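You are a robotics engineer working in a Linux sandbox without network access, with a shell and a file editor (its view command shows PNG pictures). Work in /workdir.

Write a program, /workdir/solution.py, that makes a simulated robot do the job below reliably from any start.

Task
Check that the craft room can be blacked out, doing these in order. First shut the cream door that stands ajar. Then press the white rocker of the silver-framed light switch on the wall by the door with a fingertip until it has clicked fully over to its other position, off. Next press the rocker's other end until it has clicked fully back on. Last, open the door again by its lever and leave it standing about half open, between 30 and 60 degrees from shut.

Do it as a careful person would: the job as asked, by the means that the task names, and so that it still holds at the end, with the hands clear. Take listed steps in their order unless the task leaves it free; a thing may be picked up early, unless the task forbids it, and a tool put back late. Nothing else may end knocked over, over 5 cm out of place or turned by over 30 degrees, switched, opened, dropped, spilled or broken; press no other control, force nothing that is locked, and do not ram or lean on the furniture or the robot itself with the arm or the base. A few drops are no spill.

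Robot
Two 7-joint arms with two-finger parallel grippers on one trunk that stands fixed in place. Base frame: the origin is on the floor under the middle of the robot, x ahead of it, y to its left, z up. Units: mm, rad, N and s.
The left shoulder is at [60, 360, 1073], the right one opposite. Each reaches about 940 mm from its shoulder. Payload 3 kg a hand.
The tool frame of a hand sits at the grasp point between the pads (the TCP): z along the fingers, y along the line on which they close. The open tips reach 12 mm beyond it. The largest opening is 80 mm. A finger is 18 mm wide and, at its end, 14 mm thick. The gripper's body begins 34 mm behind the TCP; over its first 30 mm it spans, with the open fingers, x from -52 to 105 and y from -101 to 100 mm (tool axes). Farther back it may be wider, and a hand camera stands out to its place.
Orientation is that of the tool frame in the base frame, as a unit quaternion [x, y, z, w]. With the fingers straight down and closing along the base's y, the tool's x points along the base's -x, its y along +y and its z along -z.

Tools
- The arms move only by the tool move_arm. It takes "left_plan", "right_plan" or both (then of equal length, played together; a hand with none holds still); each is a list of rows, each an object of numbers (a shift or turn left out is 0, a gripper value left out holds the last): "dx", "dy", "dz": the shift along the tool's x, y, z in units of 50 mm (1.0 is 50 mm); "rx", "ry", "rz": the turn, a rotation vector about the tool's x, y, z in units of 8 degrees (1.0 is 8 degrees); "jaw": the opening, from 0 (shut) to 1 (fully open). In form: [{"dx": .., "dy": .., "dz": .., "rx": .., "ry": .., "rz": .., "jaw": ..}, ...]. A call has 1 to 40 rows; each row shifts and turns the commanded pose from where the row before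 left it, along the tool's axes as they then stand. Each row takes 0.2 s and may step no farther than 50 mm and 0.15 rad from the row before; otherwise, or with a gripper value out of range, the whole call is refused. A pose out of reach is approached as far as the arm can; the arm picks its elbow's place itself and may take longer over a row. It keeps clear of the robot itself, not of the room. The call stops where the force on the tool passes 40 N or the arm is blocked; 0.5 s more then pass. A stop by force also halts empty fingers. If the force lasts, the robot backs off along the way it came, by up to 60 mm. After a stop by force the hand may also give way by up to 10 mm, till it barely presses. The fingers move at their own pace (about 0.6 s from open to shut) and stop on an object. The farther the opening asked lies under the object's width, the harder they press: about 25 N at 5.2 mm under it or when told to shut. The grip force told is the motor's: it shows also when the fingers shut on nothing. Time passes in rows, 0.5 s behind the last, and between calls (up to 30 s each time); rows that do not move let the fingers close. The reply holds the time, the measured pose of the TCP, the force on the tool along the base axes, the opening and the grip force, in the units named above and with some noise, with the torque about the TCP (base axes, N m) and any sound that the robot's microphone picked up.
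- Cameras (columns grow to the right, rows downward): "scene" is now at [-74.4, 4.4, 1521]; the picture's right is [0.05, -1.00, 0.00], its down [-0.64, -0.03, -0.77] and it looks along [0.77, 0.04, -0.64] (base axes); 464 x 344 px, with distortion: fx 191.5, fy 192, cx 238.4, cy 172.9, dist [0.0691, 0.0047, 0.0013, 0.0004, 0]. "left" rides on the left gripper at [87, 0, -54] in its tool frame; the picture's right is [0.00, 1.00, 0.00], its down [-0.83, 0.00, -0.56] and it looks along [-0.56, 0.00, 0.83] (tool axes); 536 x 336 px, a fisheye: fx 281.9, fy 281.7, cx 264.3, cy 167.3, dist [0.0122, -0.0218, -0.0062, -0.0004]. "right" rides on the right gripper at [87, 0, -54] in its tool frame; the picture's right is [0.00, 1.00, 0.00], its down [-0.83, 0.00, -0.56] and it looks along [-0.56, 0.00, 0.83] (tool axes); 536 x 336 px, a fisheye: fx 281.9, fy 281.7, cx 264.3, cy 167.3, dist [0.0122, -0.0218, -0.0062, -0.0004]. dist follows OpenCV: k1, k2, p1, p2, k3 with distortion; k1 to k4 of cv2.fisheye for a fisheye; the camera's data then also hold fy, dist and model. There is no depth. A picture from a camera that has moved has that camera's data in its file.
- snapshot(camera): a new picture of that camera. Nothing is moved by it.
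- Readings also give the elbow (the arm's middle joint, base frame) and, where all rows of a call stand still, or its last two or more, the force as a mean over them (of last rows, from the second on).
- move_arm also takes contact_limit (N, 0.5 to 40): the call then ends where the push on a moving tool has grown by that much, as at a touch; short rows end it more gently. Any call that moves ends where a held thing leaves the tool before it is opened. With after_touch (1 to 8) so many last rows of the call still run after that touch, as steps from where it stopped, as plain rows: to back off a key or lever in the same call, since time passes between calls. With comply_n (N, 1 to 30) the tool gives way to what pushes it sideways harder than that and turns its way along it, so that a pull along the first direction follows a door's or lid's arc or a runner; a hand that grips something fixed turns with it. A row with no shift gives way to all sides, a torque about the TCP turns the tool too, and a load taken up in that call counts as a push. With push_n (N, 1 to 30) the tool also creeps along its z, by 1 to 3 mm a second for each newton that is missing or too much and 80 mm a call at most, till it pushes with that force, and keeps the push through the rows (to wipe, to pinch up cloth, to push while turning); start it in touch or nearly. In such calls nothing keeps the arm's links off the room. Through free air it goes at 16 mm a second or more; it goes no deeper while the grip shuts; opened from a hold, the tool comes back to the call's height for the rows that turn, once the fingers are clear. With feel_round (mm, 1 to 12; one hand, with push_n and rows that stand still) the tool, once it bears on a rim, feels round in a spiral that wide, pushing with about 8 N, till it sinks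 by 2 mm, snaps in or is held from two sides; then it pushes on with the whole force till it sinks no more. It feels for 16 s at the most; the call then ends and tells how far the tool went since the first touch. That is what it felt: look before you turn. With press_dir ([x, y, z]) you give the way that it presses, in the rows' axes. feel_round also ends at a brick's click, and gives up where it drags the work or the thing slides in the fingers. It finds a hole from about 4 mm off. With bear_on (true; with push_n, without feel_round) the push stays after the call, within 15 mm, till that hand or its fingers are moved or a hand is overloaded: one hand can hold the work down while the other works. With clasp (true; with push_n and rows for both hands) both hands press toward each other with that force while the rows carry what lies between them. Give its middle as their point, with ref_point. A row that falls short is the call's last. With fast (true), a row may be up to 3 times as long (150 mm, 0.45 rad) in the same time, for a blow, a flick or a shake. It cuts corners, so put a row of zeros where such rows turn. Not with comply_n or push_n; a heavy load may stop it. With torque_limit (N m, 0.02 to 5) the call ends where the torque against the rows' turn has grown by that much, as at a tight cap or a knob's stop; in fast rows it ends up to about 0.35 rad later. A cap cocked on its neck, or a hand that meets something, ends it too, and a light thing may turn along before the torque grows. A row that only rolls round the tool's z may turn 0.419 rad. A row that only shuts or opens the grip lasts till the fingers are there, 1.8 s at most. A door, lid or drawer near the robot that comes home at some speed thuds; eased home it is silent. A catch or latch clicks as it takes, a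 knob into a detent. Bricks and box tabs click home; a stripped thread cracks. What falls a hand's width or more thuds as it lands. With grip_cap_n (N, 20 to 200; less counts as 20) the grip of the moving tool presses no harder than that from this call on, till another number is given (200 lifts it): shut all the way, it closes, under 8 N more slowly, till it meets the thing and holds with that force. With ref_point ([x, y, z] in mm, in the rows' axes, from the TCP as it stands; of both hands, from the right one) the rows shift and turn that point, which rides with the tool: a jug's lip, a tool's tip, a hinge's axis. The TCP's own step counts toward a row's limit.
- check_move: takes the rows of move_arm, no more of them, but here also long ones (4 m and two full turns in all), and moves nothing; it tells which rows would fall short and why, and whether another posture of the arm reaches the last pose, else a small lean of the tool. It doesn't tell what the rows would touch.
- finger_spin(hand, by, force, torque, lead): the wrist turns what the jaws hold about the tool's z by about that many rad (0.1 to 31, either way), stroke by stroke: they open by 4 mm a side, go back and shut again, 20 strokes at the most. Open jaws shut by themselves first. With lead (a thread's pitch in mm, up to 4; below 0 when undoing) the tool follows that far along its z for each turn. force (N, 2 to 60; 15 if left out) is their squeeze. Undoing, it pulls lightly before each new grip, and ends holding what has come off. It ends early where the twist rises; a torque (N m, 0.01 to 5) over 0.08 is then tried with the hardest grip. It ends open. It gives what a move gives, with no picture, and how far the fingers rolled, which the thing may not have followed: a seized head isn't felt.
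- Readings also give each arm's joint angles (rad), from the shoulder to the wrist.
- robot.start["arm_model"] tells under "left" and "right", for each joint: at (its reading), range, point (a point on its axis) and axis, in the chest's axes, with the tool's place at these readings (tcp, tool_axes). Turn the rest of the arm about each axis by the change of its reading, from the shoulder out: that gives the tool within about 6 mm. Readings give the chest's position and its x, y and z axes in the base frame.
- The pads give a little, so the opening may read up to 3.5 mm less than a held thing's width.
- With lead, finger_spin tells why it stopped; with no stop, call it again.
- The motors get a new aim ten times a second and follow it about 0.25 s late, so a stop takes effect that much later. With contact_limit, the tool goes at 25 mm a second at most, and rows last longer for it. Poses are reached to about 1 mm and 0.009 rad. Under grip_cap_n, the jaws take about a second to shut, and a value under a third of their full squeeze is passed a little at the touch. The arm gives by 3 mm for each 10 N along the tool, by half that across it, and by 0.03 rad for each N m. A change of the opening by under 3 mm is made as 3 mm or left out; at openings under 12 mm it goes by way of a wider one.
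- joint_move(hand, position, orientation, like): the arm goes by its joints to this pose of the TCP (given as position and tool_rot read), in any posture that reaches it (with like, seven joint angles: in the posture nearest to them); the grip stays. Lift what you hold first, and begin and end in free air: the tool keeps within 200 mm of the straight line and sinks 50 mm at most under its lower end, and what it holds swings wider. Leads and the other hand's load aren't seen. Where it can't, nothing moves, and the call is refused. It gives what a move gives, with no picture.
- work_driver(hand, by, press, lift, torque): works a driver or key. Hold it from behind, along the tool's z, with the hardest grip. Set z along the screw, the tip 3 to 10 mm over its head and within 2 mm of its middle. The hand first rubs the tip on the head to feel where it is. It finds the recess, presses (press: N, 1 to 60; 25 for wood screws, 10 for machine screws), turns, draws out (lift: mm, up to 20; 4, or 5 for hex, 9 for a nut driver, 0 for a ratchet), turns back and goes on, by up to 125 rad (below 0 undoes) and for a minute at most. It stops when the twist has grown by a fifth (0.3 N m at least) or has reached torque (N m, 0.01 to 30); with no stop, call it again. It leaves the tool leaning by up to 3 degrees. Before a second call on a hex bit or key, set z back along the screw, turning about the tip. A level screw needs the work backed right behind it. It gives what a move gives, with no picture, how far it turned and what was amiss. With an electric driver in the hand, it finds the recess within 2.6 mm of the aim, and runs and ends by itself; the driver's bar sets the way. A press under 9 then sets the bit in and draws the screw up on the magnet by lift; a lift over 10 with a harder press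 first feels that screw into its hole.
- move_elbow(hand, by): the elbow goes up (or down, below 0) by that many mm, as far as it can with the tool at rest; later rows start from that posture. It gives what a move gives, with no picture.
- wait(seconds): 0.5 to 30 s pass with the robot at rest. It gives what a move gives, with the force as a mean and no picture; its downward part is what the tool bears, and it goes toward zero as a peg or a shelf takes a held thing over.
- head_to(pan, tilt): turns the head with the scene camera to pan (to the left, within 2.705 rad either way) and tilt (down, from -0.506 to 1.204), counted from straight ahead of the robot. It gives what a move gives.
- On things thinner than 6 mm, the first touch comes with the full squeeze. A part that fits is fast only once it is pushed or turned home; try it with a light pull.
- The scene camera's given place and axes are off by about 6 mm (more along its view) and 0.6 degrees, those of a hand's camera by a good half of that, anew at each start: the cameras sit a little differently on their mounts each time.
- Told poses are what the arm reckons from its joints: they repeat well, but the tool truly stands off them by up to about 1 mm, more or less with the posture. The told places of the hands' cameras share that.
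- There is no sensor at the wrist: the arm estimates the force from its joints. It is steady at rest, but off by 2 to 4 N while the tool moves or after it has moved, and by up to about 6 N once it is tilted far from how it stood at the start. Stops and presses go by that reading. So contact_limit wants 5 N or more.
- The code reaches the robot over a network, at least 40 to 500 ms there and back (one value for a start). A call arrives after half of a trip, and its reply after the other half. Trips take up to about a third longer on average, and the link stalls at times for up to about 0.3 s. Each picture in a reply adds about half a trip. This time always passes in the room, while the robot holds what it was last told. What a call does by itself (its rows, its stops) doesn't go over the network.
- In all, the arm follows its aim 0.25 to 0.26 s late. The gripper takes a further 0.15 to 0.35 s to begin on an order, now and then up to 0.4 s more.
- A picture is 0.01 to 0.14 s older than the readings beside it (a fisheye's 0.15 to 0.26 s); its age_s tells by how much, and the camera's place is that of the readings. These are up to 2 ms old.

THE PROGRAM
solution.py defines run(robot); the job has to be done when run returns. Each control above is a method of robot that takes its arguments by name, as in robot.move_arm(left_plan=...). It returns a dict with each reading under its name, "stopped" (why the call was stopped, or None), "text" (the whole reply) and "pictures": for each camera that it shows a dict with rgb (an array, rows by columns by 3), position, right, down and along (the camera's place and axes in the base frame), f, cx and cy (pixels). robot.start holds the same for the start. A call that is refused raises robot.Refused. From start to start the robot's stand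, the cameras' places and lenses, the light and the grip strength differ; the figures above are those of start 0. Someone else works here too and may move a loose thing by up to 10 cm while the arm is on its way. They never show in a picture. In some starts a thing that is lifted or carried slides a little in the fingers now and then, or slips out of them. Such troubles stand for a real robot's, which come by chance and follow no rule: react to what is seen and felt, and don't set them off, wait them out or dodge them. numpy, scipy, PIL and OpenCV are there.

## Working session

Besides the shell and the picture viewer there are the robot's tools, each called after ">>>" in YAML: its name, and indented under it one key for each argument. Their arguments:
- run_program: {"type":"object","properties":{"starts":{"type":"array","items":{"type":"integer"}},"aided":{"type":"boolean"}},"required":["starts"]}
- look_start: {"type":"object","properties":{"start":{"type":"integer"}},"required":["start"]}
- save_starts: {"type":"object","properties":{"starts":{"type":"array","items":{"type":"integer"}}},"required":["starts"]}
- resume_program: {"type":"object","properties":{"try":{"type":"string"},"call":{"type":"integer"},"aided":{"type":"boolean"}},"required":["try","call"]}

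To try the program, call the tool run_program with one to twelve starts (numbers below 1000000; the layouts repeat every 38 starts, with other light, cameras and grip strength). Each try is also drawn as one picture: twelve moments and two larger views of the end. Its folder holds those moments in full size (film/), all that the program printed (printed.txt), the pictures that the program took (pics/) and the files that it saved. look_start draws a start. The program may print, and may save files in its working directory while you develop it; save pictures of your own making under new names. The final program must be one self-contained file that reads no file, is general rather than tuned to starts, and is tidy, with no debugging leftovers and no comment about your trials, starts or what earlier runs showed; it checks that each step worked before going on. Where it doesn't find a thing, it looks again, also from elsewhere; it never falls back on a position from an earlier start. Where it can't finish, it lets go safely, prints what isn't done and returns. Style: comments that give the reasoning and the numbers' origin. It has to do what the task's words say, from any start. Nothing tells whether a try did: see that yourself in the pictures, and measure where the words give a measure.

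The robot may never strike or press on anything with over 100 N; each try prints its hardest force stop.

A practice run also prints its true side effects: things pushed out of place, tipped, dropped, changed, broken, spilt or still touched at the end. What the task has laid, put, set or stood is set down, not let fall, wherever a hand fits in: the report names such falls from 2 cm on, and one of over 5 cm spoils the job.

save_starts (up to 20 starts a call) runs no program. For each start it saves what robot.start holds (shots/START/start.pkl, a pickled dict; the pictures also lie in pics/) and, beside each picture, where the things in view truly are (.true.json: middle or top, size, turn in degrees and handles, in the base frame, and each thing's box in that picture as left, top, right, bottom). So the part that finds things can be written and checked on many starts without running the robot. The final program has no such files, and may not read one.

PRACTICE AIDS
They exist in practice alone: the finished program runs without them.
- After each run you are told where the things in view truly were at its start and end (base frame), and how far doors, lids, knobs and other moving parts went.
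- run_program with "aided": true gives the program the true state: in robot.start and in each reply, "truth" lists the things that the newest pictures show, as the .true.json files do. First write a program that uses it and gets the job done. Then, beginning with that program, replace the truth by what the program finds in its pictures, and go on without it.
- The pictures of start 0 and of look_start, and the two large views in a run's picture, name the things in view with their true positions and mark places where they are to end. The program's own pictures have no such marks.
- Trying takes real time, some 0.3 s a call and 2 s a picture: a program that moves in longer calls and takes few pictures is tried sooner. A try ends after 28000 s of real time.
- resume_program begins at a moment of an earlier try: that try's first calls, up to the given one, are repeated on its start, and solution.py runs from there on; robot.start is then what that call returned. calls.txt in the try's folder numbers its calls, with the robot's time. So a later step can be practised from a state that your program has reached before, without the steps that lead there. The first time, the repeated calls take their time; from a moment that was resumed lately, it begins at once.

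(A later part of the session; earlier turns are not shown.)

>>> run_program:
  starts: [20029,21055,22006,23012,24023,25033,26047,27075,28081,29096,30104,31117]

```text
start 20029: the program ran to its end; ended at 151 s after 85 calls; force stops 1, the hardest at 40 N; side effects: none; picture: runs/026_start20029/film.png
truly, at the start (base frame, mm): door middle [670.0, 307.0, 999.0], turned to 15.0 degrees (shut 0.0, open 100.0); light switch rocker middle [736.0, -350.0, 1143.0], turned to 7.0 degrees (shut -7.0, open 7.0); door lever middle [595.0, 29.0, 1021.0], turned to -0.0 degrees (shut 0.0, open 40.0)
truly, at the end (base frame, mm): door middle [511.0, 379.0, 999.0], turned to 40.7 degrees (shut 0.0, open 100.0); door lever middle [323.0, 160.0, 1021.0], turned to -0.0 degrees (shut 0.0, open 40.0)
truly, parts that move: door turns from 0 (shut) to 100 (open) degrees: 15 at the start, -0 to 40.7 on the way, 40.7 at the end; light switch rocker turns from -7 (shut) to 7 (open) degrees: 7 at the start, -7 to 7 on the way, 7 at the end; door lever turns from 0 (shut) to 40 (open) degrees: -0 at the start, -0 to 36.2 on the way, -0 at the end
Done: door shut, light off and on again, door left 40 degrees open.

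start 21055: the program ran to its end; ended at 151 s after 85 calls; force stops 0; side effects: none; picture: runs/026_start21055/film.png
truly, at the start (base frame, mm): door middle [670.0, 307.0, 999.0], turned to 15.0 degrees (shut 0.0, open 100.0); light switch rocker middle [736.0, -350.0, 1143.0], turned to 7.0 degrees (shut -7.0, open 7.0); door lever middle [595.0, 29.0, 1021.0], turned to -0.0 degrees (shut 0.0, open 40.0)
truly, at the end (base frame, mm): door middle [514.0, 377.0, 999.0], turned to 40.1 degrees (shut 0.0, open 100.0); light switch rocker middle [736.0, -350.0, 1143.0], turned to 7.0 degrees (shut -7.0, open 7.0); door lever middle [328.0, 156.0, 1021.0], turned to -0.0 degrees (shut 0.0, open 40.0)
truly, parts that move: door turns from 0 (shut) to 100 (open) degrees: 15 at the start, -0 to 40.1 on the way, 40.1 at the end; light switch rocker turns from -7 (shut) to 7 (open) degrees: 7 at the start, -7 to 7 on the way, 7 at the end; door lever turns from 0 (shut) to 40 (open) degrees: -0 at the start, -0 to 36.9 on the way, -0 at the end
Done: door shut, light off and on again, door left 41 degrees open.

start 22006: the program ran to its end; ended at 173 s after 85 calls; force stops 0; side effects: none; picture: runs/026_start22006/film.png
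truly, at the start (base frame, mm): door middle [770.0, 307.0, 999.0], turned to 15.0 degrees (shut 0.0, open 100.0); light switch rocker middle [836.0, -350.0, 1143.0], turned to 7.0 degrees (shut -7.0, open 7.0); door lever middle [695.0, 28.0, 1021.0], turned to -0.0 degrees (shut 0.0, open 40.0)
truly, at the end (base frame, mm): door middle [609.0, 380.0, 999.0], turned to 41.0 degrees (shut 0.0, open 100.0); light switch rocker middle [836.0, -350.0, 1143.0], turned to 7.0 degrees (shut -7.0, open 7.0); door lever middle [420.0, 163.0, 1021.0], turned to -0.0 degrees (shut 0.0, open 40.0)
truly, parts that move: door turns from 0 (shut) to 100 (open) degrees: 15 at the start, -0 to 41 on the way, 41 at the end; light switch rocker turns from -7 (shut) to 7 (open) degrees: 7 at the start, -7 to 7 on the way, 7 at the end; door lever turns from 0 (shut) to 40 (open) degrees: -0 at the start, -0 to 37.5 on the way, -0 at the end
Done: door shut, light off and on again, door left 40 degrees open.

start 23012: the program ran to its end; ended at 145 s after 85 calls; force stops 0; side effects: none; picture: runs/026_start23012/film.png
truly, at the start (base frame, mm): door middle [770.0, 357.0, 999.0], turned to 15.0 degrees (shut 0.0, open 100.0); light switch rocker middle [836.0, -300.0, 1143.0], turned to 7.0 degrees (shut -7.0, open 7.0); door lever middle [695.0, 79.0, 1021.0], turned to -0.0 degrees (shut 0.0, open 40.0)
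truly, at the end (base frame, mm): door middle [603.0, 435.0, 999.0], turned to 42.1 degrees (shut 0.0, open 100.0); light switch rocker middle [836.0, -300.0, 1143.0], turned to 7.0 degrees (shut -7.0, open 7.0); door lever middle [409.0, 221.0, 1021.0], turned to -0.0 degrees (shut 0.0, open 40.0)
truly, parts that move: door turns from 0 (shut) to 100 (open) degrees: 15 at the start, -0 to 42.1 on the way, 42.1 at the end; light switch rocker turns from -7 (shut) to 7 (open) degrees: 7 at the start, -7 to 7 on the way, 7 at the end; door lever turns from 0 (shut) to 40 (open) degrees: -0 at the start, -0 to 36.9 on the way, -0 at the end
Done: door shut, light off and on again, door left 40 degrees open.

start 24023: the program ran to its end; ended at 162 s after 85 calls; force stops 1, the hardest at 42 N; side effects: none; picture: runs/026_start24023/film.png
truly, at the start (base frame, mm): door middle [770.0, 357.0, 999.0], turned to 15.0 degrees (shut 0.0, open 100.0); light switch rocker middle [836.0, -300.0, 1143.0], turned to 7.0 degrees (shut -7.0, open 7.0); door lever middle [695.0, 79.0, 1021.0], turned to -0.0 degrees (shut 0.0, open 40.0)
truly, at the end (base frame, mm): door middle [613.0, 428.0, 999.0], turned to 40.3 degrees (shut 0.0, open 100.0); light switch rocker middle [836.0, -300.0, 1143.0], turned to 7.0 degrees (shut -7.0, open 7.0); door lever middle [426.0, 207.0, 1021.0], turned to -0.0 degrees (shut 0.0, open 40.0)
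truly, parts that move: door turns from 0 (shut) to 100 (open) degrees: 15 at the start, -0 to 40.3 on the way, 40.3 at the end; light switch rocker turns from -7 (shut) to 7 (open) degrees: 7 at the start, -7 to 7 on the way, 7 at the end; door lever turns from 0 (shut) to 40 (open) degrees: -0 at the start, -0 to 38 on the way, -0 at the end
Done: door shut, light off and on again, door left 40 degrees open.

start 25033: the program ran to its end; ended at 157 s after 85 calls; force stops 0; side effects: none; picture: runs/026_start25033/film.png
truly, at the start (base frame, mm): door middle [720.0, 357.0, 999.0], turned to 15.0 degrees (shut 0.0, open 100.0); light switch rocker middle [786.0, -300.0, 1143.0], turned to 7.0 degrees (shut -7.0, open 7.0); door lever middle [645.0, 79.0, 1021.0], turned to -0.0 degrees (shut 0.0, open 40.0)
truly, at the end (base frame, mm): door middle [564.0, 427.0, 999.0], turned to 40.1 degrees (shut 0.0, open 100.0); light switch rocker middle [786.0, -300.0, 1143.0], turned to 7.0 degrees (shut -7.0, open 7.0); door lever middle [378.0, 206.0, 1021.0], turned to -0.0 degrees (shut 0.0, open 40.0)
truly, parts that move: door turns from 0 (shut) to 100 (open) degrees: 15 at the start, -0 to 40.1 on the way, 40.1 at the end; light switch rocker turns from -7 (shut) to 7 (open) degrees: 7 at the start, -7 to 7 on the way, 7 at the end; door lever turns from 0 (shut) to 40 (open) degrees: -0 at the start, -0 to 36.5 on the way, -0 at the end
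Done: door shut, light off and on again, door left 40 degrees open.

start 26047: the program ran to its end; ended at 171 s after 85 calls; force stops 2, the hardest at 40 N; side effects: none; picture: runs/026_start26047/film.png
truly, at the start (base frame, mm): door middle [720.0, 357.0, 999.0], turned to 15.0 degrees (shut 0.0, open 100.0); light switch rocker middle [786.0, -300.0, 1143.0], turned to 7.0 degrees (shut -7.0, open 7.0); door lever middle [645.0, 78.0, 1021.0], turned to -0.0 degrees (shut 0.0, open 40.0)
truly, at the end (base frame, mm): door middle [564.0, 427.0, 999.0], turned to 40.1 degrees (shut 0.0, open 100.0); light switch rocker middle [786.0, -300.0, 1143.0], turned to 7.0 degrees (shut -7.0, open 7.0); door lever middle [378.0, 206.0, 1021.0], turned to -0.0 degrees (shut 0.0, open 40.0)
truly, parts that move: door turns from 0 (shut) to 100 (open) degrees: 15 at the start, -0 to 40.2 on the way, 40.1 at the end; light switch rocker turns from -7 (shut) to 7 (open) degrees: 7 at the start, -7 to 7 on the way, 7 at the end; door lever turns from 0 (shut) to 40 (open) degrees: -0 at the start, -0 to 37.3 on the way, -0 at the end
Done: door shut, light off and on again, door left 39 degrees open.

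start 27075: the program ran to its end; ended at 154 s after 85 calls; force stops 0; side effects: none; picture: runs/026_start27075/film.png
truly, at the start (base frame, mm): door middle [720.0, 357.0, 999.0], turned to 15.0 degrees (shut 0.0, open 100.0); light switch rocker middle [786.0, -300.0, 1143.0], turned to 7.0 degrees (shut -7.0, open 7.0); door lever middle [645.0, 79.0, 1021.0], turned to -0.0 degrees (shut 0.0, open 40.0)
truly, at the end (base frame, mm): door middle [560.0, 430.0, 999.0], turned to 40.7 degrees (shut 0.0, open 100.0); light switch rocker middle [786.0, -300.0, 1143.0], turned to 7.0 degrees (shut -7.0, open 7.0); door lever middle [372.0, 211.0, 1021.0], turned to -0.0 degrees (shut 0.0, open 40.0)
truly, parts that move: door turns from 0 (shut) to 100 (open) degrees: 15 at the start, -0 to 40.8 on the way, 40.7 at the end; light switch rocker turns from -7 (shut) to 7 (open) degrees: 7 at the start, -7 to 7 on the way, 7 at the end; door lever turns from 0 (shut) to 40 (open) degrees: -0 at the start, -0 to 36.8 on the way, -0 at the end
Done: door shut, light off and on again, door left 39 degrees open.

start 28081: the program ran to its end; ended at 157 s after 91 calls; force stops 0; side effects: none; picture: runs/026_start28081/film.png
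truly, at the start (base frame, mm): door middle [720.0, 357.0, 999.0], turned to 15.0 degrees (shut 0.0, open 100.0); light switch rocker middle [786.0, -300.0, 1143.0], turned to 7.0 degrees (shut -7.0, open 7.0); door lever middle [645.0, 78.0, 1021.0], turned to -0.0 degrees (shut 0.0, open 40.0)
truly, at the end (base frame, mm): door middle [557.0, 432.0, 999.0], turned to 41.3 degrees (shut 0.0, open 100.0); light switch rocker middle [786.0, -300.0, 1143.0], turned to 7.0 degrees (shut -7.0, open 7.0); door lever middle [367.0, 215.0, 1021.0], turned to -0.0 degrees (shut 0.0, open 40.0)
truly, parts that move: door turns from 0 (shut) to 100 (open) degrees: 15 at the start, -0 to 41.3 on the way, 41.3 at the end; light switch rocker turns from -7 (shut) to 7 (open) degrees: 7 at the start, -7 to 7 on the way, 7 at the end; door lever turns from 0 (shut) to 40 (open) degrees: -0 at the start, -0 to 36.3 on the way, -0 at the end
Done: door shut, light off and on again, door left 41 degrees open.

start 29096: the program ran to its end; ended at 151 s after 85 calls; force stops 0; side effects: none; picture: runs/026_start29096/film.png
truly, at the start (base frame, mm): door middle [720.0, 307.0, 999.0], turned to 15.0 degrees (shut 0.0, open 100.0); light switch rocker middle [786.0, -350.0, 1143.0], turned to 7.0 degrees (shut -7.0, open 7.0); door lever middle [645.0, 29.0, 1021.0], turned to -0.0 degrees (shut 0.0, open 40.0)
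truly, at the end (base frame, mm): door middle [563.0, 377.0, 999.0], turned to 40.2 degrees (shut 0.0, open 100.0); light switch rocker middle [786.0, -350.0, 1143.0], turned to 7.0 degrees (shut -7.0, open 7.0); door lever middle [377.0, 157.0, 1021.0], turned to -0.0 degrees (shut 0.0, open 40.0)
truly, parts that move: door turns from 0 (shut) to 100 (open) degrees: 15 at the start, -0 to 40.2 on the way, 40.2 at the end; light switch rocker turns from -7 (shut) to 7 (open) degrees: 7 at the start, -7 to 7 on the way, 7 at the end; door lever turns from 0 (shut) to 40 (open) degrees: -0 at the start, -0 to 36.6 on the way, -0 at the end
Done: door shut, light off and on again, door left 39 degrees open.

start 30104: the program ran to its end; ended at 146 s after 85 calls; force stops 0; side effects: none; picture: runs/026_start30104/film.png
truly, at the start (base frame, mm): door middle [720.0, 357.0, 999.0], turned to 15.0 degrees (shut 0.0, open 100.0); light switch rocker middle [786.0, -300.0, 1143.0], turned to 7.0 degrees (shut -7.0, open 7.0); door lever middle [645.0, 79.0, 1021.0], turned to -0.0 degrees (shut 0.0, open 40.0)
truly, at the end (base frame, mm): door middle [567.0, 425.0, 999.0], turned to 39.5 degrees (shut 0.0, open 100.0); light switch rocker middle [786.0, -300.0, 1143.0], turned to 7.0 degrees (shut -7.0, open 7.0); door lever middle [383.0, 202.0, 1021.0], turned to -0.0 degrees (shut 0.0, open 40.0)
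truly, parts that move: door turns from 0 (shut) to 100 (open) degrees: 15 at the start, -0 to 39.6 on the way, 39.5 at the end; light switch rocker turns from -7 (shut) to 7 (open) degrees: 7 at the start, -7 to 7 on the way, 7 at the end; door lever turns from 0 (shut) to 40 (open) degrees: -0 at the start, -0 to 36.6 on the way, -0 at the end
Done: door shut, light off and on again, door left 40 degrees open.

start 31117: the program ran to its end; ended at 144 s after 85 calls; force stops 0; side effects: none; picture: runs/026_start31117/film.png
truly, at the start (base frame, mm): door middle [720.0, 357.0, 999.0], turned to 15.0 degrees (shut 0.0, open 100.0); light switch rocker middle [786.0, -300.0, 1143.0], turned to 7.0 degrees (shut -7.0, open 7.0); door lever middle [645.0, 78.0, 1021.0], turned to -0.0 degrees (shut 0.0, open 40.0)
truly, at the end (base frame, mm): door middle [556.0, 433.0, 999.0], turned to 41.6 degrees (shut 0.0, open 100.0); light switch rocker middle [786.0, -300.0, 1143.0], turned to 7.0 degrees (shut -7.0, open 7.0); door lever middle [364.0, 217.0, 1021.0], turned to -0.0 degrees (shut 0.0, open 40.0)
truly, parts that move: door turns from 0 (shut) to 100 (open) degrees: 15 at the start, -0 to 41.7 on the way, 41.6 at the end; light switch rocker turns from -7 (shut) to 7 (open) degrees: 7 at the start, -7 to 7 on the way, 7 at the end; door lever turns from 0 (shut) to 40 (open) degrees: -0 at the start, -0 to 36.9 on the way, -0 at the end
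Done: door shut, light off and on again, door left 41 degrees open.
```

```bash
cd /workdir && for s in 20029 28081; do echo "$s: $(awk '{printf "%s", ($4=="move_arm"?"m":$4=="joint_move"?"J":$4=="snapshot"?"s":$4=="wait"?"w":$4=="head_to"?"H":"?")}' runs/026_start$s/calls.txt)"; done; cat > solution.py <<'EOF'
def run(robot):
    print("\n".join(l[:130] for l in robot.start["text"].splitlines() if l.startswith(("stop", "heard"))))
EOF
```

```text
20029: mJmHwsJmwsmwsmwsHwsmmmmmmwsmwsmJmwsmwsmwsmwsmmmwsmwsmmmwsmJmmmmmmmmmmmwsmwsmmmmmmmHws
28081: mJmHwsJmwsmwsmwsHwsmmmmmmwsmwsmJmwsmwsmwsmwsmmmwsmwsmmmwsmJmmmmmmmmmmmwsmwsmmmmmmmHwsHwsHws
```

>>> resume_program:
  try: "026_start20029"
  call: 54

```text
start 20029: the program ran to its end; ended at 85 s after 0 calls; force stops 1, the hardest at 40 N; side effects: light switch rocker1 is still touched; picture: runs/027_start20029/film.png
truly, at the start (base frame, mm): door middle [670.0, 307.0, 999.0], turned to 15.0 degrees (shut 0.0, open 100.0); light switch rocker middle [736.0, -350.0, 1143.0], turned to 7.0 degrees (shut -7.0, open 7.0); door lever middle [595.0, 29.0, 1021.0], turned to -0.0 degrees (shut 0.0, open 40.0)
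truly, at the end (base frame, mm): door middle [772.0, 300.0, 999.0], turned to -0.0 degrees (shut 0.0, open 100.0); light switch rocker middle [736.0, -350.0, 1143.0], turned to 7.0 degrees (shut -7.0, open 7.0); door lever middle [772.0, 12.0, 1021.0], turned to -0.0 degrees (shut 0.0, open 40.0)
truly, parts that move: door turns from 0 (shut) to 100 (open) degrees: 15 at the start, -0 to 15 on the way, -0 at the end; light switch rocker turns from -7 (shut) to 7 (open) degrees: 7 at the start, -7 to 7 on the way, 7 at the end; door lever turns from 0 (shut) to 40 (open) degrees: -0 at the start, -0 to -0 on the way, -0 at the end
heard: click
stops so far: 1, the hardest at 40 N
stopped in row 27 (right hand): the force on the tool changed by as much as was asked; the commanded pose now lies on the row's li
```

>>> resume_program:
  try: "026_start24023"
  call: 54

```text
start 24023: the program ran to its end; ended at 92 s after 0 calls; force stops 1, the hardest at 42 N; side effects: light switch rocker1 is still touched; picture: runs/028_start24023/film.png
truly, at the start (base frame, mm): door middle [770.0, 357.0, 999.0], turned to 15.0 degrees (shut 0.0, open 100.0); light switch rocker middle [836.0, -300.0, 1143.0], turned to 7.0 degrees (shut -7.0, open 7.0); door lever middle [695.0, 79.0, 1021.0], turned to -0.0 degrees (shut 0.0, open 40.0)
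truly, at the end (base frame, mm): door middle [872.0, 350.0, 999.0], turned to -0.0 degrees (shut 0.0, open 100.0); light switch rocker middle [836.0, -300.0, 1143.0], turned to 7.0 degrees (shut -7.0, open 7.0); door lever middle [872.0, 62.0, 1021.0], turned to -0.0 degrees (shut 0.0, open 40.0)
truly, parts that move: door turns from 0 (shut) to 100 (open) degrees: 15 at the start, -0 to 15 on the way, -0 at the end; light switch rocker turns from -7 (shut) to 7 (open) degrees: 7 at the start, -7 to 7 on the way, 7 at the end; door lever turns from 0 (shut) to 40 (open) degrees: -0 at the start, -0 to -0 on the way, -0 at the end
heard: click
stops so far: 1, the hardest at 42 N
stopped in row 27 (right hand): the force on the tool changed by as much as was asked; the commanded pose now lies on the row's li
```

>>> resume_program:
  try: "026_start26047"
  call: 54

```text
start 26047: the program ran to its end; ended at 97 s after 0 calls; force stops 2, the hardest at 40 N; side effects: none; picture: runs/029_start26047/film.png
truly, at the start (base frame, mm): door middle [720.0, 357.0, 999.0], turned to 15.0 degrees (shut 0.0, open 100.0); light switch rocker middle [786.0, -300.0, 1143.0], turned to 7.0 degrees (shut -7.0, open 7.0); door lever middle [645.0, 78.0, 1021.0], turned to -0.0 degrees (shut 0.0, open 40.0)
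truly, at the end (base frame, mm): door middle [822.0, 350.0, 999.0], turned to -0.0 degrees (shut 0.0, open 100.0); light switch rocker middle [786.0, -300.0, 1143.0], turned to 7.0 degrees (shut -7.0, open 7.0); door lever middle [822.0, 61.0, 1021.0], turned to -0.0 degrees (shut 0.0, open 40.0)
truly, parts that move: door turns from 0 (shut) to 100 (open) degrees: 15 at the start, -0 to 15 on the way, -0 at the end; light switch rocker turns from -7 (shut) to 7 (open) degrees: 7 at the start, -7 to 7 on the way, 7 at the end; door lever turns from 0 (shut) to 40 (open) degrees: -0 at the start, -0 to -0 on the way, -0 at the end
heard: click
stops so far: 2, the hardest at 40 N
stopped in row 25 (right hand): the force on the tool passed its limit at 40 N (the readings are from after the stop); the command
```

```bash
cd /workdir && cp main.py solution.py && cmp solution.py runs/026_start20029/solution.py && echo restored
```

```text
restored
```

View /workdir/runs/026_start26047/film.png

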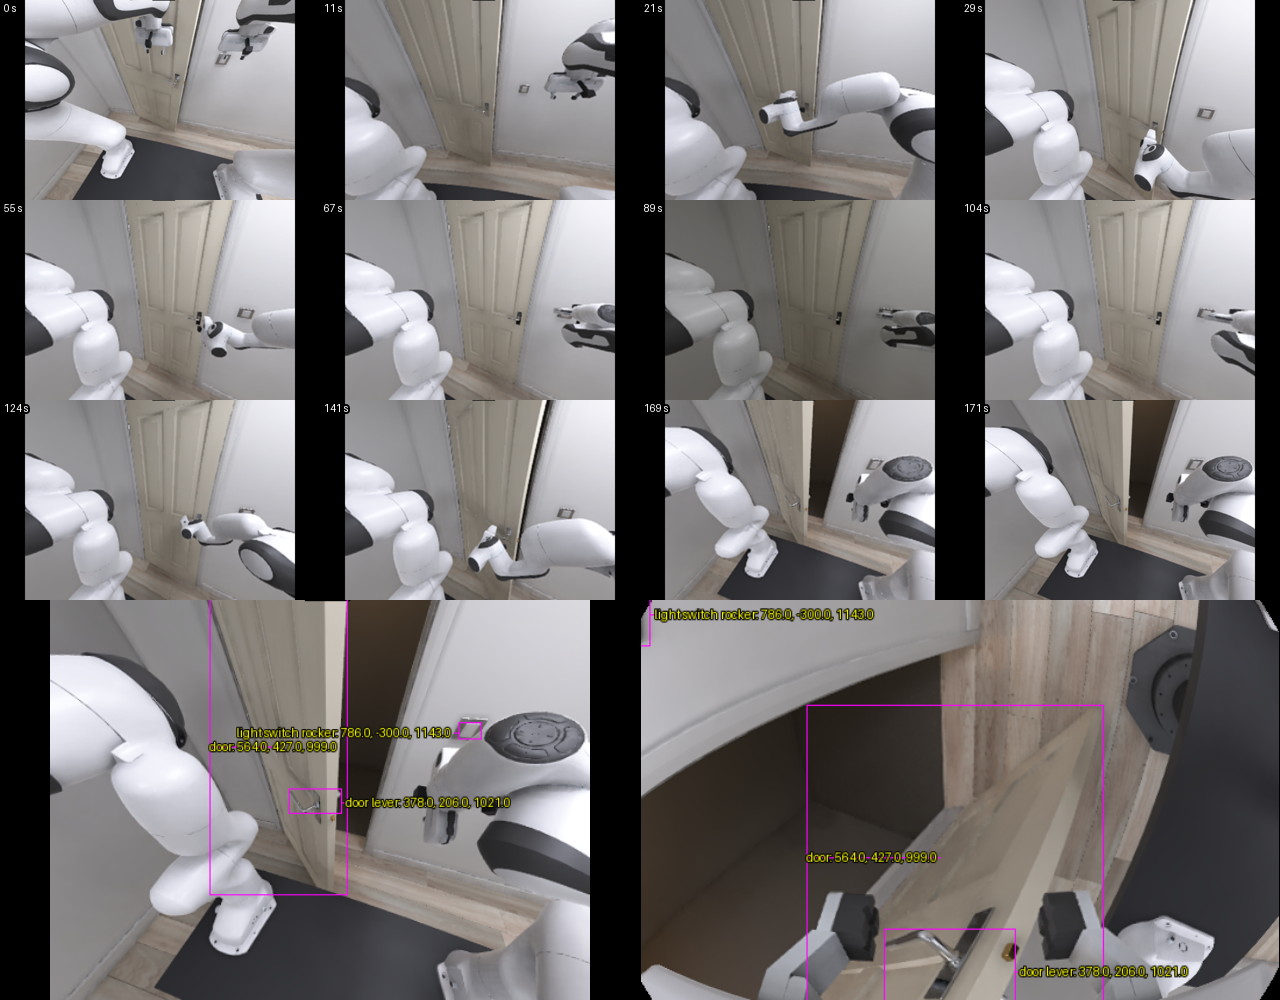

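```bash
cd /workdir && cat > solution.py <<'EOF'
def run(robot):
    print("\n".join(l[:130] for l in robot.start["text"].splitlines() if l.startswith(("stop", "heard"))))
EOF
```

```text
(no output)
```

>>> resume_program:
  try: "026_start20029"
  call: 46

```text
start 20029: the program ran to its end; ended at 73 s after 0 calls; force stops 1, the hardest at 40 N; side effects: light switch rocker1 is still touched; picture: runs/030_start20029/film.png
truly, at the start (base frame, mm): door middle [670.0, 307.0, 999.0], turned to 15.0 degrees (shut 0.0, open 100.0); light switch rocker middle [736.0, -350.0, 1143.0], turned to 7.0 degrees (shut -7.0, open 7.0); door lever middle [595.0, 29.0, 1021.0], turned to -0.0 degrees (shut 0.0, open 40.0)
truly, at the end (base frame, mm): door middle [772.0, 300.0, 999.0], turned to -0.0 degrees (shut 0.0, open 100.0); light switch rocker middle [736.0, -350.0, 1143.0], turned to -7.0 degrees (shut -7.0, open 7.0); door lever middle [772.0, 12.0, 1021.0], turned to -0.0 degrees (shut 0.0, open 40.0)
truly, parts that move: door turns from 0 (shut) to 100 (open) degrees: 15 at the start, -0 to 15 on the way, -0 at the end; light switch rocker turns from -7 (shut) to 7 (open) degrees: 7 at the start, -7 to 7 on the way, -7 at the end; door lever turns from 0 (shut) to 40 (open) degrees: -0 at the start, -0 to -0 on the way, -0 at the end
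heard: click
stops so far: 1, the hardest at 40 N
stopped in row 25 (right hand): the force on the tool passed its limit at 40 N (the readings are from after the stop); the command
```

>>> resume_program:
  try: "026_start24023"
  call: 46

```text
start 24023: the program ran to its end; ended at 79 s after 0 calls; force stops 1, the hardest at 42 N; side effects: none; picture: runs/031_start24023/film.png
truly, at the start (base frame, mm): door middle [770.0, 357.0, 999.0], turned to 15.0 degrees (shut 0.0, open 100.0); light switch rocker middle [836.0, -300.0, 1143.0], turned to 7.0 degrees (shut -7.0, open 7.0); door lever middle [695.0, 79.0, 1021.0], turned to -0.0 degrees (shut 0.0, open 40.0)
truly, at the end (base frame, mm): door middle [872.0, 350.0, 999.0], turned to -0.0 degrees (shut 0.0, open 100.0); light switch rocker middle [836.0, -300.0, 1143.0], turned to -7.0 degrees (shut -7.0, open 7.0); door lever middle [872.0, 62.0, 1021.0], turned to -0.0 degrees (shut 0.0, open 40.0)
truly, parts that move: door turns from 0 (shut) to 100 (open) degrees: 15 at the start, -0 to 15 on the way, -0 at the end; light switch rocker turns from -7 (shut) to 7 (open) degrees: 7 at the start, -7 to 7 on the way, -7 at the end; door lever turns from 0 (shut) to 40 (open) degrees: -0 at the start, -0 to -0 on the way, -0 at the end
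heard: click
stops so far: 1, the hardest at 42 N
stopped in row 24 (right hand): the force on the tool passed its limit at 42 N (the readings are from after the stop); the command
```

>>> resume_program:
  try: "026_start26047"
  call: 46

```text
start 26047: the program ran to its end; ended at 83 s after 0 calls; force stops 1, the hardest at 40 N; side effects: none; picture: runs/032_start26047/film.png
truly, at the start (base frame, mm): door middle [720.0, 357.0, 999.0], turned to 15.0 degrees (shut 0.0, open 100.0); light switch rocker middle [786.0, -300.0, 1143.0], turned to 7.0 degrees (shut -7.0, open 7.0); door lever middle [645.0, 78.0, 1021.0], turned to -0.0 degrees (shut 0.0, open 40.0)
truly, at the end (base frame, mm): door middle [822.0, 350.0, 999.0], turned to -0.0 degrees (shut 0.0, open 100.0); light switch rocker middle [786.0, -300.0, 1143.0], turned to -7.0 degrees (shut -7.0, open 7.0); door lever middle [822.0, 61.0, 1021.0], turned to -0.0 degrees (shut 0.0, open 40.0)
truly, parts that move: door turns from 0 (shut) to 100 (open) degrees: 15 at the start, -0 to 15 on the way, -0 at the end; light switch rocker turns from -7 (shut) to 7 (open) degrees: 7 at the start, -7 to 7 on the way, -7 at the end; door lever turns from 0 (shut) to 40 (open) degrees: -0 at the start, -0 to -0 on the way, -0 at the end
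heard: click
stops so far: 1, the hardest at 40 N
stopped in row 25 (right hand): the force on the tool passed its limit at 40 N (the readings are from after the stop); the command
```

```bash
cd /workdir && cp main.py solution.py && cmp solution.py runs/026_start20029/solution.py && echo "restored: identical to the program of the last twelve tries" && wc -l solution.py && tail -22 solution.py
```

```text
restored: identical to the program of the last twelve tries
706 solution.py
    raise Trouble(f"the door only came to {angle / DEG:.0f} degrees")


def run(robot):
    hand = Hand(robot, "right")
    to_do = ["shut the door", "switch the light off", "switch it on again", "open the door"]
    try:
        clear_the_view(robot, hand)
        ajar = find_lever(robot, hand)
        radius = find_radius(robot, ajar)
        shut = shut_door(hand, ajar, radius)
        to_do.pop(0)
        switch = find_switch(hand, shut)
        end = flip_rocker(hand, switch, (1, -1, 1, -1), brighter=False)
        to_do.pop(0)
        flip_rocker(hand, switch, (-end, -end, -end), brighter=True)
        to_do.pop(0)
        angle = open_door(robot, hand, shut, radius)
        print(f"Done: door shut, light off and on again, door left {angle / DEG:.0f} degrees open.")
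    except (Trouble, robot.Refused) as trouble:
        print(f"Not done: {', '.join(to_do)}. Reason: {trouble}")
        hand.let_go()
```

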